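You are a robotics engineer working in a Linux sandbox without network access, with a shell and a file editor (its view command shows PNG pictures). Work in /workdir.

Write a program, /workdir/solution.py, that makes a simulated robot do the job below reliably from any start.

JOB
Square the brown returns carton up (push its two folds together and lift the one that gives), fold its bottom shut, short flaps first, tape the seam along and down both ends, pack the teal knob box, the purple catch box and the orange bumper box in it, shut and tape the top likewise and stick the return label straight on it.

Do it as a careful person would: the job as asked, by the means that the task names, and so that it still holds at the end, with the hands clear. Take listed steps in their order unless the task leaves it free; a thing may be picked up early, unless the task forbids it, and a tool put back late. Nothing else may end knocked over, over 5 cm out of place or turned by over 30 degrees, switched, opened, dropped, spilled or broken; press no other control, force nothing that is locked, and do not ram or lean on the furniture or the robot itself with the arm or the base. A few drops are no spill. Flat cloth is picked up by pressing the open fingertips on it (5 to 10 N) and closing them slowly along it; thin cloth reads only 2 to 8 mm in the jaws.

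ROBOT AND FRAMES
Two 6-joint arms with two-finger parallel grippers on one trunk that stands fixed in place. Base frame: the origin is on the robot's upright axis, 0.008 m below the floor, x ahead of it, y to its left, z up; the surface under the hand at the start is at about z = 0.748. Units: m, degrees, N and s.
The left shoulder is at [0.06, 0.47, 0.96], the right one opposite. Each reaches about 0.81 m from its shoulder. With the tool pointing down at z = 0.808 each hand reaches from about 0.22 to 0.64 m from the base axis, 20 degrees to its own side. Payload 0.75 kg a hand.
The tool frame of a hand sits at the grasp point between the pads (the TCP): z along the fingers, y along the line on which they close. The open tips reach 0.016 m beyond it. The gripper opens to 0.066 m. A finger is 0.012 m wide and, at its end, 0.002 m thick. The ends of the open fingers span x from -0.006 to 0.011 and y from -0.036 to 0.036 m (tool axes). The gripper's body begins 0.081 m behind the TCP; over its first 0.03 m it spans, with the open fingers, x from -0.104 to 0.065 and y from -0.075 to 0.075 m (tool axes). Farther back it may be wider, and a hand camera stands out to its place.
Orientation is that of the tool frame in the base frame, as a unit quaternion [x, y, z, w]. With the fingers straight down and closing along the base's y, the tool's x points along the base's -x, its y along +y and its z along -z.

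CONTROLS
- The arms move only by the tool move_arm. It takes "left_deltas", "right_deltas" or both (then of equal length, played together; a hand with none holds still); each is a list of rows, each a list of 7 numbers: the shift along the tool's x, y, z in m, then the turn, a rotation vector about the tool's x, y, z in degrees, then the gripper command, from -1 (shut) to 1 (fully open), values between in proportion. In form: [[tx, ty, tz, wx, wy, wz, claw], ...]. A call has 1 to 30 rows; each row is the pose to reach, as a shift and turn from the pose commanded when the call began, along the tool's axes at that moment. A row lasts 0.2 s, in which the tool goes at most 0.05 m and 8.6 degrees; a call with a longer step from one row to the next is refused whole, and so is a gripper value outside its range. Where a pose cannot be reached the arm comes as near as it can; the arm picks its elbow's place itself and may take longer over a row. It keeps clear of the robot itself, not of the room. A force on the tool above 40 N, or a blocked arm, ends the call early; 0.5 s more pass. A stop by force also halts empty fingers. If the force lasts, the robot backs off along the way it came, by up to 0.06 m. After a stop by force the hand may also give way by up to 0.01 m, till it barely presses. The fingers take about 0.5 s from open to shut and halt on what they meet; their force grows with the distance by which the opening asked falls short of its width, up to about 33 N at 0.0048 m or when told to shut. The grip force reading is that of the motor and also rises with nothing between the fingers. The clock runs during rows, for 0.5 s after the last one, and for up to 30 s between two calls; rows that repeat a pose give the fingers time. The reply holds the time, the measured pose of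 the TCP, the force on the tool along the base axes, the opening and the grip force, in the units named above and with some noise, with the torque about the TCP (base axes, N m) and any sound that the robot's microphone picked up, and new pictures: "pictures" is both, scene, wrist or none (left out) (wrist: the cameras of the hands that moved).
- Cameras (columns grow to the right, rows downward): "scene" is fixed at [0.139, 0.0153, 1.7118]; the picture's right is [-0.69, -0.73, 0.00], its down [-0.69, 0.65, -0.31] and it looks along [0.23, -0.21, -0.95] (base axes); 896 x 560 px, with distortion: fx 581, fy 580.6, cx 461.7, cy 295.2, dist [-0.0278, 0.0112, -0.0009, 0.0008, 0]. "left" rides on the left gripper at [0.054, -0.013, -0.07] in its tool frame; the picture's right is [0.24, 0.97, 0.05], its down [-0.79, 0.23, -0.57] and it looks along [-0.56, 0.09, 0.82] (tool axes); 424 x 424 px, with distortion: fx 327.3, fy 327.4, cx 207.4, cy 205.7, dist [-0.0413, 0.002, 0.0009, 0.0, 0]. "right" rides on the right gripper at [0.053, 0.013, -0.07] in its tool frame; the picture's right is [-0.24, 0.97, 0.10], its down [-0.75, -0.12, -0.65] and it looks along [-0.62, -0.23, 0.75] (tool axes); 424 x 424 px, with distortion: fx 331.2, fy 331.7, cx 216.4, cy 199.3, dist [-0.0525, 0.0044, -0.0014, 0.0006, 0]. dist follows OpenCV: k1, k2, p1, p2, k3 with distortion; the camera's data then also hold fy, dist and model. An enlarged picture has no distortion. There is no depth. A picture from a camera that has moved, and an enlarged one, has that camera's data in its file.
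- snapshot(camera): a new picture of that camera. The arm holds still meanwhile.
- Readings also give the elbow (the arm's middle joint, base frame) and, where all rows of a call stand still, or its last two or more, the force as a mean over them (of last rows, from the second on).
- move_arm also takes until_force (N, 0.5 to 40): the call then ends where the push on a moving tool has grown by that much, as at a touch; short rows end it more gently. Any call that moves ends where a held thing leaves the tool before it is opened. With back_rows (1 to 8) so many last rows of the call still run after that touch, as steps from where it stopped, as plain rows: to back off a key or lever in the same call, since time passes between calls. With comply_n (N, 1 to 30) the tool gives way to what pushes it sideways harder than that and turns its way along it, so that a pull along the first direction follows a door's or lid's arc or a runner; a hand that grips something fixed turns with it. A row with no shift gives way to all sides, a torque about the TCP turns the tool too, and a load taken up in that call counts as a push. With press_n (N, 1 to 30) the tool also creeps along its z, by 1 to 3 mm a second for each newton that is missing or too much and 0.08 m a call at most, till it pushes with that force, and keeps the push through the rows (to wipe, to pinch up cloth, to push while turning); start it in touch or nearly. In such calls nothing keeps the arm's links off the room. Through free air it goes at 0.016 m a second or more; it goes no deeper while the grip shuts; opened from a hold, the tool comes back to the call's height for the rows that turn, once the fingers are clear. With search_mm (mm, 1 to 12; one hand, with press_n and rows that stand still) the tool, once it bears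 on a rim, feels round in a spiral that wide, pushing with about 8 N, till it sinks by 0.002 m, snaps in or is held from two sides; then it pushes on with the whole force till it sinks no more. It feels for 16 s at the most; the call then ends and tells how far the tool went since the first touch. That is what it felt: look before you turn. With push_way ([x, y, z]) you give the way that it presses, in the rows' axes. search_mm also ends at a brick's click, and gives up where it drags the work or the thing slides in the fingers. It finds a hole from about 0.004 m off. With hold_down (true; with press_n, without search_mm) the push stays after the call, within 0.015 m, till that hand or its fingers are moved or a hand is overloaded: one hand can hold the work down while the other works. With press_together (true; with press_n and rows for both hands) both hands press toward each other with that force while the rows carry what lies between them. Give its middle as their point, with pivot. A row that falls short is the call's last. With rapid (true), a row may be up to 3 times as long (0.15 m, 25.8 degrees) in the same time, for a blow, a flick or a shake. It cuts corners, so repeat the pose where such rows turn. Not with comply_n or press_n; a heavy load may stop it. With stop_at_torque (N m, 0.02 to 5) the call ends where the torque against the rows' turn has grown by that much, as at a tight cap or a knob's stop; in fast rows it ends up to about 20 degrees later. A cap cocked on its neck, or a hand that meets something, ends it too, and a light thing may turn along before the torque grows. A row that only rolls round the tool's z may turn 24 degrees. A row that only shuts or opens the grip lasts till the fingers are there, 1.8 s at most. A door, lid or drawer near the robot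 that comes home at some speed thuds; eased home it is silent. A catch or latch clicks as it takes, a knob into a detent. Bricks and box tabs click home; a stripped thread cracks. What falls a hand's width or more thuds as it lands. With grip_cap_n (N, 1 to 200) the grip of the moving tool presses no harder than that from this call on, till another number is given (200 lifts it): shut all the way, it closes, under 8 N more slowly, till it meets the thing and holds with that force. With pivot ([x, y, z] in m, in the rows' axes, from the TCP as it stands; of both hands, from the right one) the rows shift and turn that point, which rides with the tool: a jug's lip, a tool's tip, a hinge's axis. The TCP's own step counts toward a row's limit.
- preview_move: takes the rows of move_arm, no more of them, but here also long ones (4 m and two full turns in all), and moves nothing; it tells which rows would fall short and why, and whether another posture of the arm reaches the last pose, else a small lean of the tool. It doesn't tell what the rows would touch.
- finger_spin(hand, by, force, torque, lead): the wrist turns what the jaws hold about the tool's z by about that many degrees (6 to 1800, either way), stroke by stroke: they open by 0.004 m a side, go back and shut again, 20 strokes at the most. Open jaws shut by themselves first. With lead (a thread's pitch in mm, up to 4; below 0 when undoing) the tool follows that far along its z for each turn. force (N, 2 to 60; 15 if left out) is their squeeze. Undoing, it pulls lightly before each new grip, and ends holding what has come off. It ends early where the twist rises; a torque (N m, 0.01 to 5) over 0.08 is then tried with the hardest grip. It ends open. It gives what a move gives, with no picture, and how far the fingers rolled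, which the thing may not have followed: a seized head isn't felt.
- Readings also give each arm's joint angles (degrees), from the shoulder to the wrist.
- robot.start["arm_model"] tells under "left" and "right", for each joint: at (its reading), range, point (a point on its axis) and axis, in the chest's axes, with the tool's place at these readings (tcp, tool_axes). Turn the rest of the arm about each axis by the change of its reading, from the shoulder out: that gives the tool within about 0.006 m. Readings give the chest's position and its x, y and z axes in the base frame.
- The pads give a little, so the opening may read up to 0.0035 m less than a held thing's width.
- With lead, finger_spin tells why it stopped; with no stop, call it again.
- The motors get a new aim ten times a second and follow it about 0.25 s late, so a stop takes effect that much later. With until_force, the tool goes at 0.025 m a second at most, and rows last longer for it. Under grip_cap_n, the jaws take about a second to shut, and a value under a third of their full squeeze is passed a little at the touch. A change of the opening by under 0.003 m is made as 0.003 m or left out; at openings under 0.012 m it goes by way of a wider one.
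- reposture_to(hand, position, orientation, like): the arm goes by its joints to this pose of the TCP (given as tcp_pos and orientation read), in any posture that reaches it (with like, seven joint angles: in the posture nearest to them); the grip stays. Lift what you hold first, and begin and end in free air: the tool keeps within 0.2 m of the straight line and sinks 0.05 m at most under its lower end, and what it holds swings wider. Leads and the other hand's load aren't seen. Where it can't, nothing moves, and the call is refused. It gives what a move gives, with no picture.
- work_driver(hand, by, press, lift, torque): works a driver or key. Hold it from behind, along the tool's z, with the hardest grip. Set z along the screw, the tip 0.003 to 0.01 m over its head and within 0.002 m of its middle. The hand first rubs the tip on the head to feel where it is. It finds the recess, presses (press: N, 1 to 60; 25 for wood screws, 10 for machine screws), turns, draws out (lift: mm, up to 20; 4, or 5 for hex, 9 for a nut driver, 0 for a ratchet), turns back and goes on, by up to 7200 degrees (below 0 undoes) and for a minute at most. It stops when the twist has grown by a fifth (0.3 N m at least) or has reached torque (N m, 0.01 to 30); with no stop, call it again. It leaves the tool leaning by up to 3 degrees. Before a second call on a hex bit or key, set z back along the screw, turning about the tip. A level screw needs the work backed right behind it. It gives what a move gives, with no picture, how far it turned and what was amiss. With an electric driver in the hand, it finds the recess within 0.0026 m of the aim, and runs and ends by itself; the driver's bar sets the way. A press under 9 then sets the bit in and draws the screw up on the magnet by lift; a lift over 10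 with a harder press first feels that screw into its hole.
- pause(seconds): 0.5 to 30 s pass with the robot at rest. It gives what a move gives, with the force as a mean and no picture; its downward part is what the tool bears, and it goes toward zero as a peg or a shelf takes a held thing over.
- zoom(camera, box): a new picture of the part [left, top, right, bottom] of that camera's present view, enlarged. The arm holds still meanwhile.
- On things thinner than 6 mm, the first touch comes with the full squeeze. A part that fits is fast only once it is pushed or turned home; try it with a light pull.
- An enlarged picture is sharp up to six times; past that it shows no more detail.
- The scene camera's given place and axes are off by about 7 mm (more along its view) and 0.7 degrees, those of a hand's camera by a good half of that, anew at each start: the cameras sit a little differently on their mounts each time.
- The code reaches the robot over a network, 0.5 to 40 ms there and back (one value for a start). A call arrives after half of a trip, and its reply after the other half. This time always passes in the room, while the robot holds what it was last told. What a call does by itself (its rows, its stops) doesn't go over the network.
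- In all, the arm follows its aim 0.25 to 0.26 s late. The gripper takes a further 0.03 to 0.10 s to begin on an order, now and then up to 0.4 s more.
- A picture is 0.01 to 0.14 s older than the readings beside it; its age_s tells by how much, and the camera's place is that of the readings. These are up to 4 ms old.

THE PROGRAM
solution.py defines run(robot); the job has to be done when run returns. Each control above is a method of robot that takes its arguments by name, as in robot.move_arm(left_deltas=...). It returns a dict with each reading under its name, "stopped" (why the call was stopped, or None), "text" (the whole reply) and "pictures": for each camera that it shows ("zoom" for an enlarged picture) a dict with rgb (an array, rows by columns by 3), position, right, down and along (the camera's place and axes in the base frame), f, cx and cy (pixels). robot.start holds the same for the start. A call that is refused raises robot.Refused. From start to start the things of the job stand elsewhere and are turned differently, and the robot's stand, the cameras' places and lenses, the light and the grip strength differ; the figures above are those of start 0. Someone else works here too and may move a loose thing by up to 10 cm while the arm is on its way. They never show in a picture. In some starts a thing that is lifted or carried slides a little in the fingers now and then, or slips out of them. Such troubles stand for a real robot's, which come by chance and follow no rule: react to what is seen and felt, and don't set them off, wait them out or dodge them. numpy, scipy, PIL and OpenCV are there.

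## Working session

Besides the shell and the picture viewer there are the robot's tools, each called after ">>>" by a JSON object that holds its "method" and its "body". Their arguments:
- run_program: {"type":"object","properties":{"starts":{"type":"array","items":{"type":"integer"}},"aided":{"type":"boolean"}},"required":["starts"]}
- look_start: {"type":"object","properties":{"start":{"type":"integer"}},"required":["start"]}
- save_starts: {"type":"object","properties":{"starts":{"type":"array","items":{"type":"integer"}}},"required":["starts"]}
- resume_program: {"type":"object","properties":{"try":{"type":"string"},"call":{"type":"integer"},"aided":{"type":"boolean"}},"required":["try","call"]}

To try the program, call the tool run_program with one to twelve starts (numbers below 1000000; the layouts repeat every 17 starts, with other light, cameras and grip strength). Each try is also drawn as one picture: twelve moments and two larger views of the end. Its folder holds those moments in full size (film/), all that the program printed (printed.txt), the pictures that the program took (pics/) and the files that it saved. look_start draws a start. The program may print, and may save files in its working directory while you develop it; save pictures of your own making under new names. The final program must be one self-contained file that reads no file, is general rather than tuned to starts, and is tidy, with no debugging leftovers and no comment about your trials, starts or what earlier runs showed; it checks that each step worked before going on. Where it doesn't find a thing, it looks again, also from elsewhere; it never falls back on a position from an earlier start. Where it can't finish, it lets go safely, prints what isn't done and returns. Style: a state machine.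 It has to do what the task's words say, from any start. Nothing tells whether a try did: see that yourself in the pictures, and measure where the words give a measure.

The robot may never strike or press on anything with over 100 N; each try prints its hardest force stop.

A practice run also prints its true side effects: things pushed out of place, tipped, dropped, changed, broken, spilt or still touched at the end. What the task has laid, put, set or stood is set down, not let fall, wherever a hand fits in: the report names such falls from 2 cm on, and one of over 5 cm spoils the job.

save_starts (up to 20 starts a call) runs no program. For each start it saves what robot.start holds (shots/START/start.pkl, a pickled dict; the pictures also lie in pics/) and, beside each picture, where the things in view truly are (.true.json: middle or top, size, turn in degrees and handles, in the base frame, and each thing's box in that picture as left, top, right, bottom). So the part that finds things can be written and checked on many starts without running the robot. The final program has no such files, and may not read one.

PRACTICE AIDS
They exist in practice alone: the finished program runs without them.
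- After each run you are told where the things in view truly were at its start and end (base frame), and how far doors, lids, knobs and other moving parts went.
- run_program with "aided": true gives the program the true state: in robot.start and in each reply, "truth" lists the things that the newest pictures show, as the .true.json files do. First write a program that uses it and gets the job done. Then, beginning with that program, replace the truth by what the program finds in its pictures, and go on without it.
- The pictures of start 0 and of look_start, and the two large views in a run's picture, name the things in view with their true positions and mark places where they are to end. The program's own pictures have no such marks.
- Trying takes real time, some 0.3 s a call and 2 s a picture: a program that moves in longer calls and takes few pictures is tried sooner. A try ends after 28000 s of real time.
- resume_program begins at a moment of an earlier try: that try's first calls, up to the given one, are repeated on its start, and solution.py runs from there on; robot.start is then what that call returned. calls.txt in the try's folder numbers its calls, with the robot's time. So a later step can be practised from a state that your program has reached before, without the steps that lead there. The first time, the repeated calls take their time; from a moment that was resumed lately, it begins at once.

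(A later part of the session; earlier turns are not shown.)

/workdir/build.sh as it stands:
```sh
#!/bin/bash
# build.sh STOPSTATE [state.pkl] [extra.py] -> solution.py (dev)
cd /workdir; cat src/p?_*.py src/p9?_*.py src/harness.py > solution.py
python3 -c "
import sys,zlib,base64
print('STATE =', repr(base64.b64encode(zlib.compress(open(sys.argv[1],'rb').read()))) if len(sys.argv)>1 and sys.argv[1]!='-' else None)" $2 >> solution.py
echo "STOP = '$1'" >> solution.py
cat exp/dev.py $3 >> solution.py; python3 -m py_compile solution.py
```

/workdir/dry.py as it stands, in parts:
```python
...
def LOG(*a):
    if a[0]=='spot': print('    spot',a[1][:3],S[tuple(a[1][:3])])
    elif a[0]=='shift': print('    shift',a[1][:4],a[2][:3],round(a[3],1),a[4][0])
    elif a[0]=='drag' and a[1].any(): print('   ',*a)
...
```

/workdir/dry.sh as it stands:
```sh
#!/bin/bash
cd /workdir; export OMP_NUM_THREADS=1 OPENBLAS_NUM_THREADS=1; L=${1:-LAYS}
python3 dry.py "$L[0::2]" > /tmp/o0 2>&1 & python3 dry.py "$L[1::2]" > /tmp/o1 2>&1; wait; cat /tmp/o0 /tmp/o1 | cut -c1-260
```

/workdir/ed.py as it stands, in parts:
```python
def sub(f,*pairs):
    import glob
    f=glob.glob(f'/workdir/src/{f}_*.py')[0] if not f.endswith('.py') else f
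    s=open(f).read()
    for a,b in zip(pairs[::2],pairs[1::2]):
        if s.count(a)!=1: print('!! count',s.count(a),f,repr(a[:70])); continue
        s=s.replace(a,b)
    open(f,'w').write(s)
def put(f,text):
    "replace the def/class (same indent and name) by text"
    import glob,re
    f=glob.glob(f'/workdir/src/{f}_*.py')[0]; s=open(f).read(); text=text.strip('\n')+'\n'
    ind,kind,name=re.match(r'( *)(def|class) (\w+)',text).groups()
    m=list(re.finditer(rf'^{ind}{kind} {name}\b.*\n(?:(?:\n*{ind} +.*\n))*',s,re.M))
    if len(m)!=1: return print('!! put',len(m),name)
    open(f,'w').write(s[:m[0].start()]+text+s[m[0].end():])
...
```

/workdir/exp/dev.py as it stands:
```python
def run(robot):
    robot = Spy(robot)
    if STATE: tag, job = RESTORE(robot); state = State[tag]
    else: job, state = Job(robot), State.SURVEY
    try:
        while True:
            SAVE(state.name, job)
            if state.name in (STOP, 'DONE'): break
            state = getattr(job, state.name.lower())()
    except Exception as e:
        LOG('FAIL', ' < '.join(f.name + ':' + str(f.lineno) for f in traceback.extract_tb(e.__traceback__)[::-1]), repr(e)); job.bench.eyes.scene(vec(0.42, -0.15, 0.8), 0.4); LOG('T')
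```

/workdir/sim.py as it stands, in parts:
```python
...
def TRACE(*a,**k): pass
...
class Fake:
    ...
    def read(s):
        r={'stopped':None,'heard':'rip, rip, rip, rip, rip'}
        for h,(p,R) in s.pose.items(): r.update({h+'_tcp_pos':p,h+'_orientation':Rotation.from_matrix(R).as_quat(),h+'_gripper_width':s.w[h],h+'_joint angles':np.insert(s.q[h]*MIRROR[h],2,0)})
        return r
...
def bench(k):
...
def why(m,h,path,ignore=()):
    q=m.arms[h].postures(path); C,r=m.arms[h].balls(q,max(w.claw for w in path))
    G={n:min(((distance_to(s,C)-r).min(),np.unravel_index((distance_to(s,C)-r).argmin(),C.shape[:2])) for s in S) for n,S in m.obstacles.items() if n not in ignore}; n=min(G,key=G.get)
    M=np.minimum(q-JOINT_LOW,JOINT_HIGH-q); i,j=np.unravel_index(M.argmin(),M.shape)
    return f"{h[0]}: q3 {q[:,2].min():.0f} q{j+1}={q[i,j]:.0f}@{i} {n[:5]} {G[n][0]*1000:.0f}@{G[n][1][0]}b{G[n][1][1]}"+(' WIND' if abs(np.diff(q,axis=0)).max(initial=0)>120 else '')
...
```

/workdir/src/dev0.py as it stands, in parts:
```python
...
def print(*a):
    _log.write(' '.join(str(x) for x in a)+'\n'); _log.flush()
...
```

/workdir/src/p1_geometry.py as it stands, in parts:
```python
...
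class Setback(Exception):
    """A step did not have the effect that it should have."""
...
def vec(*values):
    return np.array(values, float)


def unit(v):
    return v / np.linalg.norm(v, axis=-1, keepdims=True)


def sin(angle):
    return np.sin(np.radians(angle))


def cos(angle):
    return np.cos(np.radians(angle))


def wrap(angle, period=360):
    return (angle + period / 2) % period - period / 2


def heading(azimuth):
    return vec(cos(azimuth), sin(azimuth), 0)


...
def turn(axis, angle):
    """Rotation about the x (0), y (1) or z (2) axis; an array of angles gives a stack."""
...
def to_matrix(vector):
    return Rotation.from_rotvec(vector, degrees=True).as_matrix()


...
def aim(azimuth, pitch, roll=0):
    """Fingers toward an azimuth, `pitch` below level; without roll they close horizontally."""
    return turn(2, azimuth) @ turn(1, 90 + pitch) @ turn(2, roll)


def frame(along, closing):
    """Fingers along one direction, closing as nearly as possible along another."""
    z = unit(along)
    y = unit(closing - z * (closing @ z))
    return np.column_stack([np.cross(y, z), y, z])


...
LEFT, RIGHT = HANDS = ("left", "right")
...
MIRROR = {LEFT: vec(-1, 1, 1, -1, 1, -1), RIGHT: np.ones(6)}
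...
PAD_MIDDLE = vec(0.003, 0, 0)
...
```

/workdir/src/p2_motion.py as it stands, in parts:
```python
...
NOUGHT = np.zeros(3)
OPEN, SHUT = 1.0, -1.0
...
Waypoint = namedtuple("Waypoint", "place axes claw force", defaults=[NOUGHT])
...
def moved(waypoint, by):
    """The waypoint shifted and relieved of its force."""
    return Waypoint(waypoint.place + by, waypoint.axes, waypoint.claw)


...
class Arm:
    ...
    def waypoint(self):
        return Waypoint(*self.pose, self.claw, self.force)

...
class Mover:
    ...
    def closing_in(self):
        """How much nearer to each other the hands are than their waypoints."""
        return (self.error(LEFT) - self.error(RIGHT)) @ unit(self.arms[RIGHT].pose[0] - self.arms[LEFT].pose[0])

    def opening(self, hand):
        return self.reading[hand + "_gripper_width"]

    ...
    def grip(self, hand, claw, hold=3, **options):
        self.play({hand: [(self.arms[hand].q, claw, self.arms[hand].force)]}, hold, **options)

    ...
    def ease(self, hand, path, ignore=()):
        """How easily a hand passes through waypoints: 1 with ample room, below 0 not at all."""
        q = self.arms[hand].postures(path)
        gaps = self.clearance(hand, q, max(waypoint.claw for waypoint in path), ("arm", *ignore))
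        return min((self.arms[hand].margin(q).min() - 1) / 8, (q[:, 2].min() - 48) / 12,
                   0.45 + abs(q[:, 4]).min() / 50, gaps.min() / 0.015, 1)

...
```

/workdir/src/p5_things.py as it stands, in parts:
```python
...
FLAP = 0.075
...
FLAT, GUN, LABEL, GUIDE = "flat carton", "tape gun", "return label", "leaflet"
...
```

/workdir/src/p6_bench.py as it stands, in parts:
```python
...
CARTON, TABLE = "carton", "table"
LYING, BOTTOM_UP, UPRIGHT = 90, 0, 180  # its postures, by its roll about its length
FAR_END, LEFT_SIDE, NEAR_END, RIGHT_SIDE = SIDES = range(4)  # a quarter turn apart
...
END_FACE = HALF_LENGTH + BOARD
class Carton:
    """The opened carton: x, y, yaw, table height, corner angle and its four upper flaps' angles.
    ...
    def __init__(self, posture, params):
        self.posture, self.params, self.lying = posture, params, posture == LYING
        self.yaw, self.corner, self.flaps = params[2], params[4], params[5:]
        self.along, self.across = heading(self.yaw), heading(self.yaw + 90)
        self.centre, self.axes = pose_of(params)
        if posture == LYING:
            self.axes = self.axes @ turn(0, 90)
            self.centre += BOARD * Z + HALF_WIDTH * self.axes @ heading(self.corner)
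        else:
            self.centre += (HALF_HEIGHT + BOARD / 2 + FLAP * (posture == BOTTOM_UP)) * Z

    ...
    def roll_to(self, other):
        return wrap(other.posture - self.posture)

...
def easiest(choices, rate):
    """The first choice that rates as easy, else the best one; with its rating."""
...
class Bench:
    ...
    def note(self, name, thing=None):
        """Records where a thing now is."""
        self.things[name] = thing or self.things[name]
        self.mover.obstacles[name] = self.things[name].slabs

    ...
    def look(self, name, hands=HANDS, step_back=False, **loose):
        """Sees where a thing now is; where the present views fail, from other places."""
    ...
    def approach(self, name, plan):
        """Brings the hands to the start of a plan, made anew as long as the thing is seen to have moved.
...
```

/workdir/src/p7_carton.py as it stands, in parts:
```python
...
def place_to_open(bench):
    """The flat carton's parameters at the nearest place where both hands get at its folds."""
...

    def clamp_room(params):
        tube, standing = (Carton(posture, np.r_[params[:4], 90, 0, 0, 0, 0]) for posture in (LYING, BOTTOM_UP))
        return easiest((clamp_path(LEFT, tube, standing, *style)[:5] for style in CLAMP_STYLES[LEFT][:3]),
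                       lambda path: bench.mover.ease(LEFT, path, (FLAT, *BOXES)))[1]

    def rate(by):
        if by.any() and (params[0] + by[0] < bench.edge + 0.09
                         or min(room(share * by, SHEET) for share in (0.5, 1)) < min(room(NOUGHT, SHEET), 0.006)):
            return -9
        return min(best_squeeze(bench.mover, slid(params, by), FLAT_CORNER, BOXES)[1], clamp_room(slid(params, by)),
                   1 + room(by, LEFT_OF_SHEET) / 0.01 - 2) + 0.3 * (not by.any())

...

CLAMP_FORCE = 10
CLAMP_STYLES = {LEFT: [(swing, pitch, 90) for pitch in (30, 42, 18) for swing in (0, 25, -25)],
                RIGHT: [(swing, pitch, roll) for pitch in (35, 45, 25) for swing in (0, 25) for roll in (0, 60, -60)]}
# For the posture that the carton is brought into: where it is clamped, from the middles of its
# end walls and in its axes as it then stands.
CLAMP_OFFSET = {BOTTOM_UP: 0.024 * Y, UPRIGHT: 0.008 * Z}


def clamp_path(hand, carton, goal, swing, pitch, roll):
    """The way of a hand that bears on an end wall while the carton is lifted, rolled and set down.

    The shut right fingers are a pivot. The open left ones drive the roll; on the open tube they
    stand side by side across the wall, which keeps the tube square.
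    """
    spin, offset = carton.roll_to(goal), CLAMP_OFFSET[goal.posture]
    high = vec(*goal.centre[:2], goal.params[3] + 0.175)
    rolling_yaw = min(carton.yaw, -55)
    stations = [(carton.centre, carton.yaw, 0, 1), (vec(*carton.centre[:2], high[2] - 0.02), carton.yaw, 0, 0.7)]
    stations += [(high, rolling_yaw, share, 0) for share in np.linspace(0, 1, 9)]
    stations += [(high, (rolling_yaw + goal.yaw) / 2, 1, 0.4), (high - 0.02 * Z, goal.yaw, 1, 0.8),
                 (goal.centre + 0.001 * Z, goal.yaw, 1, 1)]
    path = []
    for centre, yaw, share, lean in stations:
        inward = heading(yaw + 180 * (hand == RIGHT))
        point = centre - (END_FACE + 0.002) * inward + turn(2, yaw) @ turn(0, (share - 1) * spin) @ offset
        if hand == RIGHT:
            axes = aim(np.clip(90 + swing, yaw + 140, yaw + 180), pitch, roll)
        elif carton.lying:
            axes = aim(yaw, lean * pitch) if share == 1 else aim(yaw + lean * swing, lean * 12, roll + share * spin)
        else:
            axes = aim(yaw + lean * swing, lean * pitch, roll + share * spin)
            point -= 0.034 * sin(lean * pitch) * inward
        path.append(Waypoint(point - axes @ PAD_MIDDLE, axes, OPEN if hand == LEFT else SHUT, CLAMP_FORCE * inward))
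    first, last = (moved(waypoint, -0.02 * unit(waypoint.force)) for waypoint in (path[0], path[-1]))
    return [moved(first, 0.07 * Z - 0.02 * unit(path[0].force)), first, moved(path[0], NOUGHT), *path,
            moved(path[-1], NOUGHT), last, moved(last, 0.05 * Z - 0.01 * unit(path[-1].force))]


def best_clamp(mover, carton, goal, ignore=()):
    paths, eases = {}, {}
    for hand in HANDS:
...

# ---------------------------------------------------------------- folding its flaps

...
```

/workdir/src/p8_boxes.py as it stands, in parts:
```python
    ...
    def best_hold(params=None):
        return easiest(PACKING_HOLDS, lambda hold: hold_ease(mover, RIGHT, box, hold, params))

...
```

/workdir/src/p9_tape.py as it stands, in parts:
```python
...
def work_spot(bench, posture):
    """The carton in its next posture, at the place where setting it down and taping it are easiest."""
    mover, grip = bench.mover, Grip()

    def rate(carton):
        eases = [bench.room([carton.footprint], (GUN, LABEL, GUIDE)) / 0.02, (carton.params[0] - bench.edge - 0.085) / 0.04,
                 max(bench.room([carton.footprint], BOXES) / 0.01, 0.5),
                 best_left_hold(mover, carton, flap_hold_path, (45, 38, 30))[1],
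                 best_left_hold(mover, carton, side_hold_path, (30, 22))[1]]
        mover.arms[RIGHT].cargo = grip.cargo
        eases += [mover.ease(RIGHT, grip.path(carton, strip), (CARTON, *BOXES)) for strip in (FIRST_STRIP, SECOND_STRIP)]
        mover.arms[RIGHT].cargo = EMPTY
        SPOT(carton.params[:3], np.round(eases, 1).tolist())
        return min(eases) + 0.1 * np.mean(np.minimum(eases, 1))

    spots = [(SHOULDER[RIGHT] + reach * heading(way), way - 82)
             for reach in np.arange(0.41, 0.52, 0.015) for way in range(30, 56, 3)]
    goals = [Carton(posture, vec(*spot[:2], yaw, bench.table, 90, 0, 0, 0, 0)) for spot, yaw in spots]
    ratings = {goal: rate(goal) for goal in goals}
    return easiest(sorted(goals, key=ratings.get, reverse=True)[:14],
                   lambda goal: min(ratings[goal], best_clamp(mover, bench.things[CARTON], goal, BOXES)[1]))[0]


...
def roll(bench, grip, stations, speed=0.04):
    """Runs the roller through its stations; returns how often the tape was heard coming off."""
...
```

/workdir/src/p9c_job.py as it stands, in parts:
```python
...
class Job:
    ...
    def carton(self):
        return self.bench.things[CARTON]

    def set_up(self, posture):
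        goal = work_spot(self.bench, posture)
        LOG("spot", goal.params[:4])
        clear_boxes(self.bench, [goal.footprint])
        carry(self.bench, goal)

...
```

```bash
cd /workdir
cat > /tmp/e.py <<'EOF'
from ed import *
import re
s=open('/workdir/src/p7_carton.py').read()
a=s.index('CLAMP_FORCE = 10'); b=s.index('# ---------------------------------------------------------------- folding its flaps')
s=s[:a]+'''CLAMP_FORCE = 10
CLAMP_STYLES = {LEFT: [(swing, pitch, 90) for pitch in (20, 42) for swing in (0, -15, 15, -30, 30)],
                RIGHT: [(swing, pitch, sense) for pitch in (35, 45, 25) for swing in (0, 25) for sense in (1, -1)]}
PINCH_STYLES = [(hand, slant * MIRROR[hand][0], sense, on_way) for slant in (45, 55, 30, 15) for hand in HANDS
                for sense in (1, -1) for on_way in (0.5, 1, 0)]


def pinch_path(carton, goal, slant, sense, on_way):
    """The way of a hand that takes the lying carton by its upper flap, swings it up and sets it down."""
    hinge, axes = carton.hinge(LEFT_SIDE)
    hand = frame(axes @ vec(0, sin(slant), -cos(slant)), sense * axes[:, 0])
    pinch = hinge + (FLAP - 0.025) * axes[:, 2] - hand @ PAD_MIDDLE
    stations = [(0, carton.centre[2], 0), (0, carton.centre[2] + 0.07, 0)]
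    stations += [(on_way, goal.centre[2] + 0.05, share) for share in (0.1, 0.3, 0.5, 0.7, 0.9)]
    stations += [(1, goal.centre[2] + up, share) for up, share in ((0.045, 0.92), (0.008, 0.95), (0, 1))]
    path = []
    for way, height, share in stations:
        centre = vec(*(carton.centre + way * (goal.centre - carton.centre))[:2], height)
        turned = turn(2, way * wrap(goal.yaw - carton.yaw)) @ to_matrix(share * carton.roll_to(goal) * carton.along)
        path.append(Waypoint(centre + turned @ (pinch - carton.centre), turned @ hand, SHUT))
    first, last = (waypoint._replace(claw=0.2) for waypoint in (path[0], path[-1]))
    return [moved(first, 0.035 * axes[:, 2] - 0.02 * hand[:, 2] + 0.03 * Z), moved(first, 0.005 * axes[:, 2] - 0.06 * hand[:, 2]),
            first, *path, last, moved(last, 0.05 * Z)]


def best_pinch(mover, carton, goal, ignore=()):
    (hand, *style), ease = easiest(PINCH_STYLES, lambda style: mover.ease(
        style[0], pinch_path(carton, goal, *style[1:]), (FLAT, CARTON, *ignore)))
    return {hand: pinch_path(carton, goal, *style)}, ease


def stand_on_end(bench, goal):
    """Stands the open tube, which would fold up between two hands, on its end with one."""
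    mover = bench.mover
    (hand, path), = bench.approach(CARTON, lambda: best_pinch(mover, bench.things[CARTON], goal)[0]).items()
    mover.go(0.07, **{hand: path[1:3]})
    mover.grip(hand, SHUT, grip_cap_n=200)
    for part in (path[3:5], path[5:8], path[8:11], path[11:-2]):
        mover.go(0.1, **{hand: part})
        TRACE(mover, bench, True, mover.arms[hand].pose[0]); LOG(hand, mover.opening(hand))
    mover.grip(hand, path[-1].claw)
    mover.go(**{hand: path[-1:]})
    bench.note(CARTON, goal)
    bench.look(CARTON, step_back=True)


def fingers_on(point, inward, wish, sense):
    """The pose of shut fingers on a face, leaning from `inward` toward the direction wished for.

    Their tips hold best with the whole edge on the face, so they lean about that edge.
    """
    edge = unit(np.cross(inward, wish))
    along = to_matrix(45 * edge) @ inward
    axes = frame(along, sense * np.cross(along, edge))
    return point - axes @ PAD_MIDDLE, axes


def clamp_path(hand, carton, goal, swing, pitch, roll):
    """The way of a hand that bears on an end wall while the carton is lifted, rolled and set down.

    The shut right fingers are a pivot; the open left ones drive the roll.
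    """
    spin = carton.roll_to(goal)
    high = vec(*goal.centre[:2], goal.params[3] + 0.175)
    rolling_yaw = min(carton.yaw, -55)
    stations = [(carton.centre, carton.yaw, 0, 1), (vec(*carton.centre[:2], high[2] - 0.02), carton.yaw, 0, 0.7)]
    stations += [(high, rolling_yaw, share, 0) for share in np.linspace(0, 1, 9)]
    stations += [(high, (rolling_yaw + goal.yaw) / 2, 1, 0.4), (high - 0.02 * Z, goal.yaw, 1, 0.8),
                 (goal.centre + 0.001 * Z, goal.yaw, 1, 1)]
    path = []
    for centre, yaw, share, lean in stations:
        inward = heading(yaw + 180 * (hand == RIGHT))
        point = centre - (END_FACE + 0.002) * inward + turn(2, yaw) @ turn(0, (share - 1) * spin) @ (0.008 * Z)
        if hand == RIGHT:
            pose = fingers_on(point, inward, aim(90 + swing, pitch)[:, 2], roll)
        else:
            axes = aim(yaw + lean * swing, lean * pitch, roll + share * spin)
            pose = point - 0.034 * sin(lean * pitch) * inward - axes @ PAD_MIDDLE, axes
        path.append(Waypoint(*pose, OPEN if hand == LEFT else SHUT, CLAMP_FORCE * inward))
    first, last = (moved(waypoint, -0.02 * unit(waypoint.force)) for waypoint in (path[0], path[-1]))
    return [moved(first, 0.07 * Z - 0.02 * unit(path[0].force)), first, moved(path[0], NOUGHT), *path,
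            moved(path[-1], NOUGHT), last, moved(last, 0.05 * Z - 0.01 * unit(path[-1].force))]


def best_clamp(mover, carton, goal, ignore=()):
    paths, eases = {}, {}
    for hand in HANDS:
        paths[hand], eases[hand] = easiest((clamp_path(hand, carton, goal, *style) for style in CLAMP_STYLES[hand]),
                                           lambda path: mover.ease(hand, path, (FLAT, CARTON, *ignore)))
    return paths, min(eases.values())


def carry(bench, goal):
    """Takes the carton between both hands and sets it down as `goal` stands."""
    mover = bench.mover
    paths = bench.approach(CARTON, lambda: best_clamp(mover, bench.things[CARTON], goal)[0])

    def go(speed, start, end=None):
        mover.go(speed, **{hand: path[start:end] for hand, path in paths.items()})

    go(0.08, 1, 2)
    go(0.04, 2, 4)
    for start, end in ((4, 5), (5, 6), (6, 10), (10, 14), (14, -4)):
        go(0.08, start, end)
        TRACE(mover, bench, True)
        if mover.closing_in() > 0.014:
            raise Setback("the carton has slipped out of the hands")
    go(0.05, -4, -3)
    TRACE(mover, bench, True)
    go(0.06, -3)
    bench.note(CARTON, goal)
    return bench.look(CARTON, step_back=True)


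'''+s[b:]
open('/workdir/src/p7_carton.py','w').write(s)
sub('p7','''    def clamp_room(params):
        tube, standing = (Carton(posture, np.r_[params[:4], 90, 0, 0, 0, 0]) for posture in (LYING, BOTTOM_UP))
        return easiest((clamp_path(LEFT, tube, standing, *style)[:5] for style in CLAMP_STYLES[LEFT][:3]),
                       lambda path: bench.mover.ease(LEFT, path, (FLAT, *BOXES)))[1]
''','''    def pinch_room(params):
        tube, standing = (Carton(posture, np.r_[params[:4], 90, 0, 0, 0, 0]) for posture in (LYING, BOTTOM_UP))
        return easiest((pinch_path(tube, standing, -50, sense, 0)[1:3] for sense in (1, -1)),
                       lambda path: bench.mover.ease(LEFT, path, (FLAT, *BOXES)))[1]
''','clamp_room(slid','pinch_room(slid')
sub('p6','''self.posture, self.params, self.lying = posture, params, posture == LYING''','self.posture, self.params = posture, params')
sub('p9','''    return easiest(sorted(goals, key=ratings.get, reverse=True)[:14],
                   lambda goal: min(ratings[goal], best_clamp(mover, bench.things[CARTON], goal, BOXES)[1]))[0]''','''    best_hold = best_pinch if posture == BOTTOM_UP else best_clamp
    return easiest(sorted(goals, key=ratings.get, reverse=True)[:14],
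                   lambda goal: min(ratings[goal], best_hold(mover, bench.things[CARTON], goal, BOXES)[1]))[0]''')
sub('p9c','        carry(self.bench, goal)','        (stand_on_end if posture == BOTTOM_UP else carry)(self.bench, goal)')
EOF
python3 /tmp/e.py 2>&1 || (cp /tmp/e.py ./_e.py && python3 _e.py); cat dry.py; cat sim.py | head -70
```

```text
# dry.py k0 step [STOP]: kinematic dry run of the whole job
exec(open('/workdir/sim.py').read())
import traceback
S={}; W={}; IM=[]
def SPOT(*a): S[tuple(a[0])]=a[1]
def LOG(*a):
    if a[0]=='spot': print('    spot',a[1][:3],S[tuple(a[1][:3])])
    elif a[0]=='shift': print('    shift',a[1][:4],a[2][:3],round(a[3],1),a[4][0])
    elif a[0]=='drag' and a[1].any(): print('   ',*a)
def sighted_grip(b,g): return g
_go=Mover.go
def go(m,speed=0.12,hold=1,**P):
    for h,p in P.items():
        ig=(FLAT,TABLE,CARTON,'unknown')+{'TAKE_GUN':(GUN,),'RETURN_GUN':(GUN,),'TAKE_LABEL':(LABEL,),'PACK':BOXES,'MAKE_ROOM':BOXES}.get(state.name,())
        e=m.ease(h,p,ig)
        if e<W.get(h,(0.25,))[0]: W[h]=(e,why(m,h,p,ig))
    _go(m,speed,hold,**P)
Mover.go=go
for k in (eval(sys.argv[1]) if len(sys.argv)>1 else LAYS):
    b=bench(k); job=Job.__new__(Job); job.__init__(Fake()); job.mover,job.bench=b.mover,b; r=b.mover.robot; state=State.MAKE_ROOM; print('LAYOUT',k); W.clear(); t0=time.time()
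    try:
        while state!=State.DONE:
            t=time.time(); new=getattr(job,state.name.lower())()
            r.warn+=[w[1] for w in W.values()]; W.clear()
            if r.warn or time.time()-t>15: print('   ',state.name,r.warn,round(time.time()-t)); r.warn=[]
            state=new
    except Exception as e: print('    FAIL',state.name,r.warn,' < '.join(f.name+':'+str(f.lineno) for f in traceback.extract_tb(e.__traceback__)[:0:-1]),repr(e))
    IM.append(plot(b,title=f'{k} {state.name}'))
    cv2.imwrite(f'v/lay{k}.png',IM[-1])
    print('    robot s',round(r.t),'cpu',round(time.time()-t0))
# offline kinematic stand-in: sim.bench(k) gives a Bench for layout k whose looks change nothing
exec(open('/workdir/off.py').read())
def DUMP(*a,**k): pass
def TRACE(*a,**k): pass
def SAVE(*a): pass
class Fake:
    Refused=type('Refused',(Exception,),{})
    def __init__(s):
        s.q={h:vec(-20*MIRROR[h][0],-35,125,0,80,0) for h in HANDS}; s.pose={h:forward(h,s.q[h]) for h in HANDS}; s.pose={h:(p-0.016*R[:,2],R) for h,(p,R) in s.pose.items()}; s.w={h:0.066 for h in HANDS}; s.t=0; s.warn=[]; s.mover=None; s.q3=180
        s.start=dict(s.read(),pictures=pickle.load(open('/workdir/shots/0/start.pkl','rb'))['pictures'])
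    def read(s):
        r={'stopped':None,'heard':'rip, rip, rip, rip, rip'}
        for h,(p,R) in s.pose.items(): r.update({h+'_tcp_pos':p,h+'_orientation':Rotation.from_matrix(R).as_quat(),h+'_gripper_width':s.w[h],h+'_joint angles':np.insert(s.q[h]*MIRROR[h],2,0)})
        return r
    def reposture_to(s,**k): return s.read()
    def pause(s,seconds): s.t+=seconds; return s.read()
    def move_arm(s,**k):
        for h in HANDS:
            p0,R0=s.pose[h]
            for row in k.get(h+'_deltas',[]):
                n=len(k[h+'_deltas']); p,R=p0+R0@row[:3],R0@to_matrix(row[3:6]); pp,RR=s.pose[h]
                if np.linalg.norm(p-pp)>0.05 or angle_between(R,RR)>8.6: s.warn.append(f'ROW {h} {np.linalg.norm(p-pp):.3f} {angle_between(R,RR):.1f}')
                s.pose[h]=p,R; s.w[h]=0.033*(row[6]+1); q=s.q[h]=nearest(inverse(h,p+0.016*R[:,2],R),s.q[h]); s.warn+=['LIMIT']*int(abs(q[3:]).max()>175.3 and 'LIMIT' not in s.warn); s.q3=min(s.q3,q[2])
        s.t+=0.5+0.2*n; g=s.mover.clearance(LEFT,s.mover.arms[LEFT].q,ignore=s.mover.obstacles)
        if g<0.005: s.warn.append(f'ARMS {g:.3f}')
        return s.read()
EDGE={0:.2,1:.28,2:.22,3:.19,4:.196,5:.252,6:.184,7:.308,9:.19,10:.328,12:.256,15:.224}
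def bench(k):
    L=pickle.load(open(f'/workdir/cache/lay{k}.pkl','rb')); r=Fake(); m=r.mover=Mover(r)
    for h in HANDS: m.anchor(h)
    b=Bench(m); g=globals(); g['table_height']=lambda P:L[FLAT][3]; g['table_edge']=lambda *a:L.get('edge') or EDGE[k]
    def find(t,*a):
        if t.params is None: t.params=L[t.name]
        return True
    g['holding']=lambda *a:True; Thing.find=find; Carton.sighted=lambda c,*a,**k:c
    Eyes.wrist=Eyes.scene=Eyes.calibrate=lambda *a:None
    b.survey(); return b
LAYS=[k for k in range(17) if os.path.exists(f'/workdir/cache/lay{k}.pkl')]
def why(m,h,path,ignore=()):
    q=m.arms[h].postures(path); C,r=m.arms[h].balls(q,max(w.claw for w in path))
    G={n:min(((distance_to(s,C)-r).min(),np.unravel_index((distance_to(s,C)-r).argmin(),C.shape[:2])) for s in S) for n,S in m.obstacles.items() if n not in ignore}; n=min(G,key=G.get)
    M=np.minimum(q-JOINT_LOW,JOINT_HIGH-q); i,j=np.unravel_index(M.argmin(),M.shape)
    return f"{h[0]}: q3 {q[:,2].min():.0f} q{j+1}={q[i,j]:.0f}@{i} {n[:5]} {G[n][0]*1000:.0f}@{G[n][1][0]}b{G[n][1][1]}"+(' WIND' if abs(np.diff(q,axis=0)).max(initial=0)>120 else '')
Mover.closing_in=lambda m:0
def plot(b,extra=(),title=''):
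    im=np.full((330,600,3),255,np.uint8); px=lambda p:np.c_[(0.45-np.array(p)[...,1])*500,(0.8-np.array(p)[...,0])*500].astype(np.int32)
    def poly(s,c):
        P=s.centre+np.array(list(itertools.product((-1,1),repeat=3)))*s.half@s.axes.T; cv2.polylines(im,[cv2.convexHull(px(P))],True,c,1,cv2.LINE_AA)
    for n,S in b.mover.obstacles.items():
        for s in S: poly(s,{TEAL:(160,160,0),PURPLE:(200,0,160),ORANGE:(0,130,255),'unknown':(200,200,200),GUN:(0,0,200)}.get(n,(0,0,0)))
    for s in extra: poly(s,(0,180,0))
    cv2.polylines(im,[px(b.own_area[:,0])],True,(255,120,120),1); cv2.polylines(im,[px([(b.edge,-1),(b.edge,1)])],False,(0,80,120),1); cv2.putText(im,title,(5,20),0,0.6,(0,0,0)); return im
```

```bash
cd /workdir && grep -c pinch_path src/p7_carton.py; timeout 570 ./dry.sh | grep -v "  spot\|  shift"
```

```text
4
LAYOUT 0
    STAND_UP ['r: q3 163 q3=167@0 shoul -10@0b11'] 3
    TURN_OVER ['l: q3 104 q2=44@0 teal  -16@0b3'] 2
    PACK ['ARMS 0.003'] 1
    FAIL PACK [] plan:263 < travel:294 < approach:235 < pack_box:128 < pack:101 Setback('there is no free path for the right arm')
    robot s 387 cpu 14
LAYOUT 2
    drag [ 0.    -0.015]
    TURN_OVER ['l: q3 114 q2=31@0 shoul -14@0b7'] 2
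    PACK ['l: q3 138 q3=138@0 shoul -4@0b18'] 3
    STICK_LABEL ['ARMS -0.009', 'ARMS -0.009', 'l: q3 82 q2=54@1 orang -28@1b18'] 0
    robot s 755 cpu 18
LAYOUT 4
    MAKE_ROOM ['l: q3 94 q6=161@0 retur -1@0b18'] 8
    OPEN_UP ['r: q3 114 q2=27@2 tape  -0@1b2'] 0
    STAND_UP ['l: q3 92 q2=47@1 shoul -15@1b8'] 3
    TURN_OVER ['l: q3 79 q2=40@0 shoul -0@0b4'] 2
    PACK ['l: q3 94 q6=161@0 retur -1@0b18'] 3
    STICK_LABEL ['ARMS -0.009', 'ARMS -0.009', 'l: q3 69 q2=60@1 orang -32@1b18'] 0
    robot s 761 cpu 33
LAYOUT 6
    OPEN_UP ['r: q3 139 q3=140@2 tape  -10@1b6'] 0
    FAIL STAND_UP [] go:198 < go:17 < stand_on_end:187 < set_up:38 < stand_up:67 Setback("a move is beyond the right arm's reach")
    robot s 125 cpu 4
LAYOUT 9
    OPEN_UP ['r: q3 132 q3=133@2 tape  -7@1b6'] 0
    STAND_UP ['l: q3 82 q2=51@1 shoul -12@0b8'] 3
    TURN_OVER ['l: q3 104 q2=44@0 teal  -15@0b11', 'r: q3 89 q2=45@1 leafl -6@1b8'] 3
    PACK ['ARMS 0.000', 'r: q3 80 q2=44@1 shoul 3@1b15'] 3
    STICK_LABEL ['ARMS -0.009', 'ARMS -0.009', 'l: q3 82 q2=54@1 orang -29@1b18'] 0
    robot s 710 cpu 19
LAYOUT 12
    drag [0.069 0.012]
    OPEN_UP ['l: q3 71 q2=52@0 purpl 3@3b3'] 0
    FAIL TAKE_GUN [] go:198 < go:17 < take_gun:124 < take_gun:84 Setback("a move is beyond the right arm's reach")
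    robot s 292 cpu 5
LAYOUT 1
    STAND_UP ['r: q3 142 q3=151@0 shoul -3@0b11'] 3
    PACK ['l: q3 63 q2=48@0 retur 1@0b20'] 6
    STICK_LABEL ['ARMS -0.009', 'ARMS -0.009', 'l: q3 81 q2=55@1 orang -27@1b18'] 0
    robot s 753 cpu 25
LAYOUT 3
    MAKE_ROOM ['l: q3 69 q2=50@1 retur 1@1b7'] 4
    OPEN_UP ['r: q3 119 q2=25@1 tape  -9@1b2'] 0
    STAND_UP ['l: q3 94 q2=46@1 shoul -19@0b11'] 3
    FAIL TURN_OVER [] travel:292 < approach:235 < carry:241 < set_up:38 < turn_over:96 Setback("a place is beyond the left arm's reach")
    robot s 345 cpu 14
LAYOUT 5
    drag [-0.026  0.015]
    OPEN_UP ['l: q3 45 q2=67@2 teal  -4@2b11'] 0
    SQUARE ['l: q3 49 q2=64@0 teal  3@0b11'] 0
    STAND_UP ['l: q3 67 q2=51@1 teal  0@1b4', 'r: q3 161 q3=169@0 shoul 17@0b8'] 3
    FAIL TURN_OVER [] shift_box:88 < clear_boxes:106 < set_up:37 < turn_over:96 Setback('there is no free spot for the teal knob box')
    robot s 347 cpu 12
LAYOUT 7
    drag [0.043 0.025]
    FAIL STAND_UP [] go:198 < go:17 < stand_on_end:187 < set_up:38 < stand_up:67 Setback("a move is beyond the right arm's reach")
    robot s 194 cpu 5
LAYOUT 10
    drag [-0.069 -0.012]
    STAND_UP ['r: q3 44 q3=44@0 shoul 95@0b29'] 3
    TAPE ['l: q3 49 q3=49@2 shoul 85@0b29', 'r: q3 50 q3=50@7 shoul 84@5b29'] 1
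    STICK_LABEL ['ARMS -0.009', 'ARMS -0.009', 'l: q3 69 q2=60@1 orang -26@1b18'] 0
    robot s 754 cpu 20
LAYOUT 15
    drag [0.069 0.012]
    OPEN_UP ['r: q3 111 q2=31@1 tape  -3@1b2'] 0
    FAIL STAND_UP [] shift_box:88 < clear_boxes:106 < set_up:37 < stand_up:67 Setback('there is no free spot for the teal knob box')
    robot s 141 cpu 9
```

```bash
cd /workdir && cat > _e.py <<'EOF'
from ed import *
put('p7','''
def pinch_path(carton, goal, slant, sense, on_way):
    """The way of a hand that takes the lying carton by its upper flap, swings it up and sets it down."""
    hinge, axes = carton.hinge(LEFT_SIDE)
    fingers = axes @ vec(0, sin(slant), -cos(slant))
    hand, dipped = (frame(fingers - dip * Z, sense * Z) for dip in (0, 0.23))
    pinch = hinge + (FLAP - 0.022) * axes[:, 2] - hand @ PAD_MIDDLE
    stations = [(0, carton.centre[2] + 0.06, 0)]
    stations += [(on_way, goal.centre[2] + 0.05, share) for share in (0.1, 0.3, 0.5, 0.7, 0.9)]
    stations += [(1, goal.centre[2] + up, share) for up, share in ((0.045, 0.92), (0.008, 0.95), (0, 1))]
    path = [Waypoint(pinch - back * dipped[:, 2] + up * Z, dipped, 0.2)
            for back, up in ((0.034 / cos(slant), 0.04), (0.034 / cos(slant), -0.004), (0, 0.002))]
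    for way, height, share in stations:
        centre = vec(*(carton.centre + way * (goal.centre - carton.centre))[:2], height)
        turned = turn(2, way * wrap(goal.yaw - carton.yaw)) @ to_matrix(share * carton.roll_to(goal) * carton.along)
        path.append(Waypoint(centre + turned @ (pinch - carton.centre), turned @ hand, SHUT))
    return path + [moved(path[-1], 0.05 * Z)._replace(claw=0.2)]
''')
sub('p7','for part in (path[3:5], path[5:8], path[8:11], path[11:-2]):','for part in (path[3:4], path[4:7], path[7:10], path[10:-1]):')
EOF
python3 _e.py; cat > /tmp/t.py <<'EOF'
exec(open('/workdir/sim.py').read())
def SPOT(*a): pass
def LOG(*a): pass
for k in eval(sys.argv[1]):
    b=bench(k); m=b.mover; p=place_to_open(b); d=(p-b.things[FLAT].params)[:2]
    del m.obstacles[FLAT]; c=Carton(LYING,np.r_[p[:4],93,0,0,0,0]); b.note(CARTON,c); g=work_spot(b,BOTTOM_UP)
    print(k,'drag',d,'at',p[:3],'goal',g.params[:3])
    for h in HANDS:
        e,s=max((m.ease(h,pinch_path(c,g,*s[1:]),(CARTON,)),s) for s in PINCH_STYLES if s[0]==h)
        print('     ',round(e,1),[float(v) for v in s[1:]],why(m,h,pinch_path(c,g,*s[1:]),(CARTON,)))
EOF
export OMP_NUM_THREADS=1 OPENBLAS_NUM_THREADS=1; python3 /tmp/t.py 'LAYS[0::2]' > /tmp/o0 & python3 /tmp/t.py 'LAYS[1::2]' > /tmp/o1; wait; cat /tmp/o0 /tmp/o1
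```

```text
0 drag [-0.01   0.011] at [  0.347  -0.191 -76.043] goal [  0.365  -0.196 -40.   ]
      -0.7 [-55.0, 1.0, 0.0] l: q3 39 q3=39@8 shoul 17@2b8
      0.3 [15.0, -1.0, 0.0] r: q3 52 q3=163@1 shoul 17@2b11
2 drag [ 0.    -0.015] at [  0.439  -0.014 -87.826] goal [  0.334  -0.165 -34.   ]
      0.9 [-55.0, 1.0, 0.5] l: q3 59 q4=165@3 shoul 41@1b8
      0.2 [45.0, 1.0, 0.0] r: q3 51 q3=51@8 shoul 39@1b8
4 drag [-0.013  0.007] at [  0.303  -0.039 -71.849] goal [  0.318  -0.151 -31.   ]
      0.8 [-55.0, -1.0, 0.5] l: q3 58 q3=58@4 shoul 12@2b11
      0.5 [15.0, -1.0, 0.5] r: q3 54 q3=54@12 shoul 12@2b11
6 drag [-0.03  -0.005] at [  0.293  -0.195 -86.613] goal [  0.35  -0.18 -37.  ]
      -0.3 [-55.0, 1.0, 0.0] l: q3 45 q3=45@8 shoul 5@2b8
      0.3 [15.0, -1.0, 0.5] r: q3 55 q3=166@4 shoul 5@2b11
9 drag [-0.03  -0.005] at [  0.291  -0.153 -79.894] goal [  0.334  -0.165 -34.   ]
      0.9 [-55.0, 1.0, 0.0] l: q3 58 q3=58@9 shoul 15@2b8
      0.4 [15.0, -1.0, 0.5] r: q3 53 q3=164@4 shoul 15@2b11
12 drag [0. 0.] at [  0.36   -0.172 -80.706] goal [  0.365  -0.196 -40.   ]
      -0.5 [-55.0, 1.0, 0.0] l: q3 42 q3=42@8 shoul 10@2b8
      0.5 [15.0, -1.0, 0.5] r: q3 54 q3=163@4 shoul 10@2b11
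1 drag [0. 0.] at [  0.46   -0.16  -94.018] goal [  0.379  -0.212 -43.   ]
      -2.8 [-55.0, -1.0, 0.5] l: q3 21 q3=21@8 shoul 71@1b11
      0.6 [15.0, -1.0, 0.5] r: q3 56 q3=56@12 shoul 17@1b11
3 drag [0.  0.1] at [  0.322  -0.002 -77.665] goal [  0.334  -0.165 -34.   ]
      0.5 [-55.0, -1.0, 0.5] l: q3 62 q3=62@9 shoul 8@2b11
      0.5 [15.0, -1.0, 0.5] r: q3 54 q3=54@12 shoul 8@2b11
5 drag [-0.043  0.025] at [  0.412  -0.239 -93.407] goal [  0.365  -0.196 -40.   ]
      -4.0 [-45.0, 1.0, 1.0] l: q3 11 q3=11@4 shoul 15@1b8
      0.5 [15.0, -1.0, 0.0] r: q3 55 q3=55@12 shoul 8@1b11
7 drag [-0.01   0.028] at [  0.4    -0.094 -73.604] goal [  0.387  -0.176 -40.   ]
      0.1 [-55.0, -1.0, 0.5] l: q3 49 q4=-167@8 shoul 13@1b11
      -0.8 [15.0, -1.0, 1.0] r: q3 39 q5=-106@12 shoul 8@1b11
10 drag [-0.069 -0.012] at [   0.463   -0.152 -105.209] goal [  0.39   -0.203 -43.   ]
      -4.0 [-30.0, -1.0, 1.0] l: q3 11 q3=11@4 shoul 64@1b11
      -0.2 [15.0, -1.0, 0.5] r: q3 46 q3=46@12 shoul 29@1b11
15 drag [0. 0.] at [  0.354  -0.216 -89.315] goal [  0.35  -0.18 -37.  ]
      -2.2 [-55.0, -1.0, 0.5] l: q3 25 q3=25@4 shoul -1@2b11
      -0.1 [30.0, -1.0, 1.0] r: q3 55 q5=-102@12 shoul -1@2b11 WIND
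```

```bash
cd /workdir && cat > _e.py <<'EOF'
from ed import *
sub('p7','for dip in (0, 0.23))','for dip in (0, 0.3))','moved(path[-1], 0.05 * Z)._replace','moved(path[-1], 0.036 * Z)._replace',
'''PINCH_STYLES = [(hand, slant * MIRROR[hand][0], sense, on_way) for slant in (45, 55, 30, 15) for hand in HANDS
                for sense in (1, -1) for on_way in (0.5, 1, 0)]''','''PINCH_STYLES = [(hand, slant, sense, on_way) for hand, slants in ((RIGHT, (15, 25, 0, 40)), (LEFT, (-55, -40)))
                for slant in slants for sense in (-1, 1) for on_way in (0.5, 1, 0)]''',
'''        return easiest((pinch_path(tube, standing, -50, sense, 0)[1:3] for sense in (1, -1)),
                       lambda path: bench.mover.ease(LEFT, path, (FLAT, *BOXES)))[1]
''','''        return easiest(PINCH_STYLES[::3], lambda style: bench.mover.ease(
            style[0], pinch_path(tube, standing, *style[1:])[:4], (FLAT, *BOXES)))[1]
''')
EOF
python3 _e.py; ./build.sh TAKE_GUN runs/063_start0/state_057.pkl
```

```text
(no output)
```

>>> {"method": "resume_program", "body": {"try": "063_start0", "call": 57, "aided": true}}

```text
start 0: the program ran to its end; ended at 255 s after 85 calls; force stops 0; side effects: none; picture: runs/067_start0/film.png
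truly, at the start (base frame, m): brown returns carton middle [0.357, -0.201, 0.75], turned -76.0 degrees; teal knob box middle [0.276, 0.021, 0.766], turned 25.0 degrees; brown returns carton inside top [0.313, -0.212, 0.826], turned -76.0 degrees; purple catch box middle [0.389, 0.064, 0.765], turned 85.0 degrees; orange bumper box middle [0.256, 0.129, 0.763], turned 48.0 degrees; return label middle [0.53, 0.081, 0.823], turned -108.0 degrees; door panel middle [0.395, 0.228, 0.763], turned 4.0 degrees; door panel middle [0.26, 0.218, 0.763], turned 4.0 degrees; label feeder middle [0.554, 0.073, 0.785], turned -108.0 degrees; brown returns carton front bottom flap middle [0.27, -0.223, 0.75], turned to 0.0 degrees (shut 90.0, open 0.0); brown returns carton left bottom flap middle [0.266, -0.188, 0.756], turned to 0.0 degrees (shut 90.0, open 0.0); brown returns carton left wall middle [0.348, -0.167, 0.756], turned to 2.0 degrees (shut 90.0, open 0.0); brown returns carton back wall middle [0.393, -0.346, 0.759], turned to 178.0 degrees (shut 90.0, open 0.0); brown returns carton back bottom flap middle [0.307, -0.368, 0.759], turned to 0.0 degrees (shut 90.0, open 0.0); brown returns carton left top flap middle [0.43, -0.146, 0.756], turned to 0.0 degrees (shut 90.0, open 0.0); brown returns carton front top flap middle [0.443, -0.179, 0.75], turned to 0.0 degrees (shut 90.0, open 0.0)
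truly, at the end (base frame, m): brown returns carton middle [0.285, -0.25, 0.874], turned -37.0 degrees; teal knob box middle [0.276, 0.021, 0.766], turned 25.0 degrees; brown returns carton inside top [0.331, -0.189, 0.919], turned -37.0 degrees; purple catch box middle [0.389, 0.064, 0.765], turned 85.0 degrees; orange bumper box middle [0.256, 0.129, 0.763], turned 48.0 degrees; return label middle [0.53, 0.081, 0.823], turned -108.0 degrees; brown returns carton front bottom flap middle [0.301, -0.228, 0.951], turned to 46.2 degrees (shut 90.0, open 0.0); brown returns carton back bottom flap middle [0.362, -0.15, 0.951], turned to 46.1 degrees (shut 90.0, open 0.0); brown returns carton left bottom flap middle [0.273, -0.145, 0.921], turned to 90.0 degrees (shut 90.0, open 0.0); brown returns carton right bottom flap middle [0.39, -0.233, 0.921], turned to 89.2 degrees (shut 90.0, open 0.0); brown returns carton back wall middle [0.379, -0.128, 0.874], turned to 90.5 degrees (shut 90.0, open 0.0); brown returns carton left wall middle [0.243, -0.121, 0.874], turned to 89.5 degrees (shut 90.0, open 0.0); brown returns carton right wall middle [0.421, -0.257, 0.874], turned to 89.5 degrees (shut 90.0, open 0.0); brown returns carton back top flap middle [0.376, -0.131, 0.785], turned to 5.2 degrees (shut 90.0, open 0.0); brown returns carton left top flap middle [0.243, -0.121, 0.789], turned to 0.0 degrees (shut 90.0, open 0.0); carton leaflet middle [0.675, -0.238, 0.88], turned -84.0 degrees
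truly, parts that move: brown returns carton front bottom flap turns from 90 (shut) to 0 (open) degrees: 0 at the start, 0 to 90.3 on the way, 46.2 at the end; brown returns carton left bottom flap turns from 90 (shut) to 0 (open) degrees: 0 at the start, -0.1 to 133.7 on the way, 90 at the end; brown returns carton left wall turns from 90 (shut) to 0 (open) degrees: 2 at the start, 2 to 93.7 on the way, 89.5 at the end; brown returns carton back wall turns from 90 (shut) to 0 (open) degrees: 178 at the start, 86.3 to 178 on the way, 90.5 at the end; brown returns carton back bottom flap turns from 90 (shut) to 0 (open) degrees: 0 at the start, -5.2 to 90.3 on the way, 46.1 at the end; brown returns carton left top flap turns from 90 (shut) to 0 (open) degrees: 0 at the start, 0 to 0.1 on the way, 0 at the end; brown returns carton front top flap turns from 90 (shut) to 0 (open) degrees: 0 at the start, -2 to 2 on the way, 1.5 at the end; brown returns carton right bottom flap turns from 90 (shut) to 0 (open) degrees: 0 at the start, 0 to 134 on the way, 89.2 at the end
```

```bash
cd /workdir && W=170 ./L
```

```text
## runs/067_start0
[57 126] ==== STATE STAND_UP
[57 126] spot (0.350 -0.180 -37 0.749)
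[60 133] carton (0.347 -0.187 -79 0.749 93 0 0 0 0) 0.404 0.404 | LW=93 RW=93 [0.348, -0.186, 0.75] y-79.0 t0
[64 138] T [2,1,1] [-3,-1,-2] | BB=2 LW=91 RW=91 [0.342, -0.179, 0.806] y-78.0 t2
[64 138] right 0.0023
[66 142] T [2,1,1] [-2,-1,-1] | LW=90 RW=90 [0.29, -0.189, 0.868] y-79.0 t46
[66 142] right 0.0023
[68 146] T [2,1,1] [-2,1,-2] | LW=90 RW=90 [0.299, -0.234, 0.901] y-37.0 t82
[68 146] right 0.0023
[70 147] T [2,1,1] [0,0,3] | LW=89 RW=89 [0.299, -0.237, 0.877] y-37.0 t91
[70 147] right 0.0023
[76 154] carton (0.344 -0.180 -37 0.749 90 0.701 2 -1.586 -0.461) 0.328 0.328 | LW=89 RW=89 [0.296, -0.24, 0.874] y-37.0 t90
[76 154] ==== STATE FOLD_SHORT
[79 160] carton (0.343 -0.180 -37 0.749 90 0.279 3 -1.069 0.273) 0.312 0.309 | LW=89 RW=89 [0.296, -0.24, 0.874] y-37.0 t90
[81 164] T [1,1,0] [0,1,-1] | LW=89 RW=89 [0.297, -0.239, 0.875] y-37.0 t90
[83 166] T [1,1,0] [0,-1,3] | FT=2 LW=90 RB=26 RW=90 [0.296, -0.24, 0.874] y-37.0 t90
[85 169] T [1,1,0] [-4,-1,-5] | LW=90 RB=42 RW=90 [0.318, -0.257, 0.874] y-37.0 t90
[87 172] T [1,1,0] [-1,-1,3] | LW=90 RB=42 RW=90 [0.318, -0.257, 0.874] y-37.0 t90
[90 177] carton (0.363 -0.196 -37 0.749 91 42 2 -0.351 -0.145) 0.307 0.307 | LW=90 RB=42 RW=90 [0.318, -0.257, 0.874] y-37.0 t90
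[93 179] carton (0.363 -0.196 -38 0.749 91 41 3 -0.382 0.127) 0.296 0.295 | LW=90 RB=42 RW=90 [0.318, -0.257, 0.874] y-37.0 t90
[98 194] carton (0.369 -0.199 -39 0.749 88 92 3 1.438 1.219) 0.301 0.296 | LW=88 RB=89 RW=88 [0.321, -0.256, 0.874] y-39.0 t90
[100 198] T [1,1,0] [-1,1,0] | BT=2 LW=88 RB=89 RW=88 [0.321, -0.256, 0.874] y-39.0 t90
[102 200] T [1,1,0] [1,-2,1] | LB=31 LW=88 RB=89 RW=88 [0.321, -0.256, 0.874] y-39.0 t90
[104 204] T [1,1,0] [3,-3,-2] | LB=95 LW=88 RB=89 RW=88 [0.304, -0.243, 0.874] y-40.0 t90
[106 207] T [1,1,0] [-1,-2,0] | LB=49 LW=87 RB=89 RW=87 [0.297, -0.237, 0.874] y-40.0 t90
[109 211] carton (0.349 -0.181 -40 0.749 87 91 1.452 50 -0.105) 0.279 0.281 | LB=49 LW=87 RB=89 RW=87 [0.297, -0.237, 0.874] y-40.0 t90
[112 213] carton (0.349 -0.181 -40 0.749 87 91 1.551 50 -0.606) 0.278 0.277 | LB=49 LW=87 RB=89 RW=87 [0.297, -0.237, 0.874] y-40.0 t90
[117 225] carton (0.345 -0.173 -38 0.749 89 91 1.844 89 -0.631) 0.334 0.335 | LB=90 LW=89 RB=89 RW=89 [0.298, -0.233, 0.874] y-37.0 t90
[117 225] ==== STATE FOLD_LONG
[120 228] carton (0.345 -0.173 -37 0.749 90 90 2 88 -0.214) 0.383 0.383 | LB=90 LW=89 RB=89 RW=89 [0.298, -0.233, 0.874] y-37.0 t90
[122 232] T [1,1,0] [1,-3,0] | BB=3 LB=90 LW=89 RB=89 RW=89 [0.298, -0.233, 0.874] y-37.0 t90
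[124 234] T [1,1,0] [1,-2,8] | BB=19 BT=-2 LB=90 LW=90 RB=89 RW=90 [0.29, -0.243, 0.874] y-37.0 t90
[126 237] T [1,1,0] [-1,-3,1] | BB=90 BT=19 FB=4 LB=90 LW=90 RB=90 RW=90 [0.309, -0.218, 0.874] y-37.0 t92
[128 241] T [1,1,0] [-1,-1,-1] | BB=46 BT=6 LB=90 LW=90 RB=89 RW=90 [0.301, -0.229, 0.874] y-37.0 t90
[131 243] carton (0.349 -0.169 -38 0.749 89 92 47 91 0.986) 0.335 0.336 | BB=46 LB=90 LW=90 RB=89 RW=90 [0.301, -0.229, 0.874] y-37.0 t90
[133 246] T [1,1,0] [1,-1,-1] | BB=46 FB=2 LB=90 LW=90 RB=89 RW=90 [0.301, -0.229, 0.874] y-37.0 t90
[135 249] T [1,1,0] [2,1,3] | BB=46 BT=8 FB=29 FT=-2 LB=90 LW=90 RB=89 RW=90 [0.303, -0.226, 0.874] y-37.0 t90
[137 252] T [1,1,0] [2,2,4] | BB=46 BT=8 FB=90 LB=90 LW=90 RB=90 RW=90 [0.292, -0.241, 0.874] y-37.0 t90
[139 255] T [1,1,0] [1,-1,-1] | BB=46 BT=5 FB=46 LB=90 LW=90 RB=89 RW=90 [0.285, -0.25, 0.874] y-37.0 t90
[142 255] carton (0.332 -0.191 -38 0.749 90 93 47 91 48) 0.302 0.302 | BB=46 BT=5 FB=46 LB=90 LW=90 RB=89 RW=90 [0.285, -0.25, 0.874] y-37.0 t90
[142 255] ==== STATE TAKE_GUN
```

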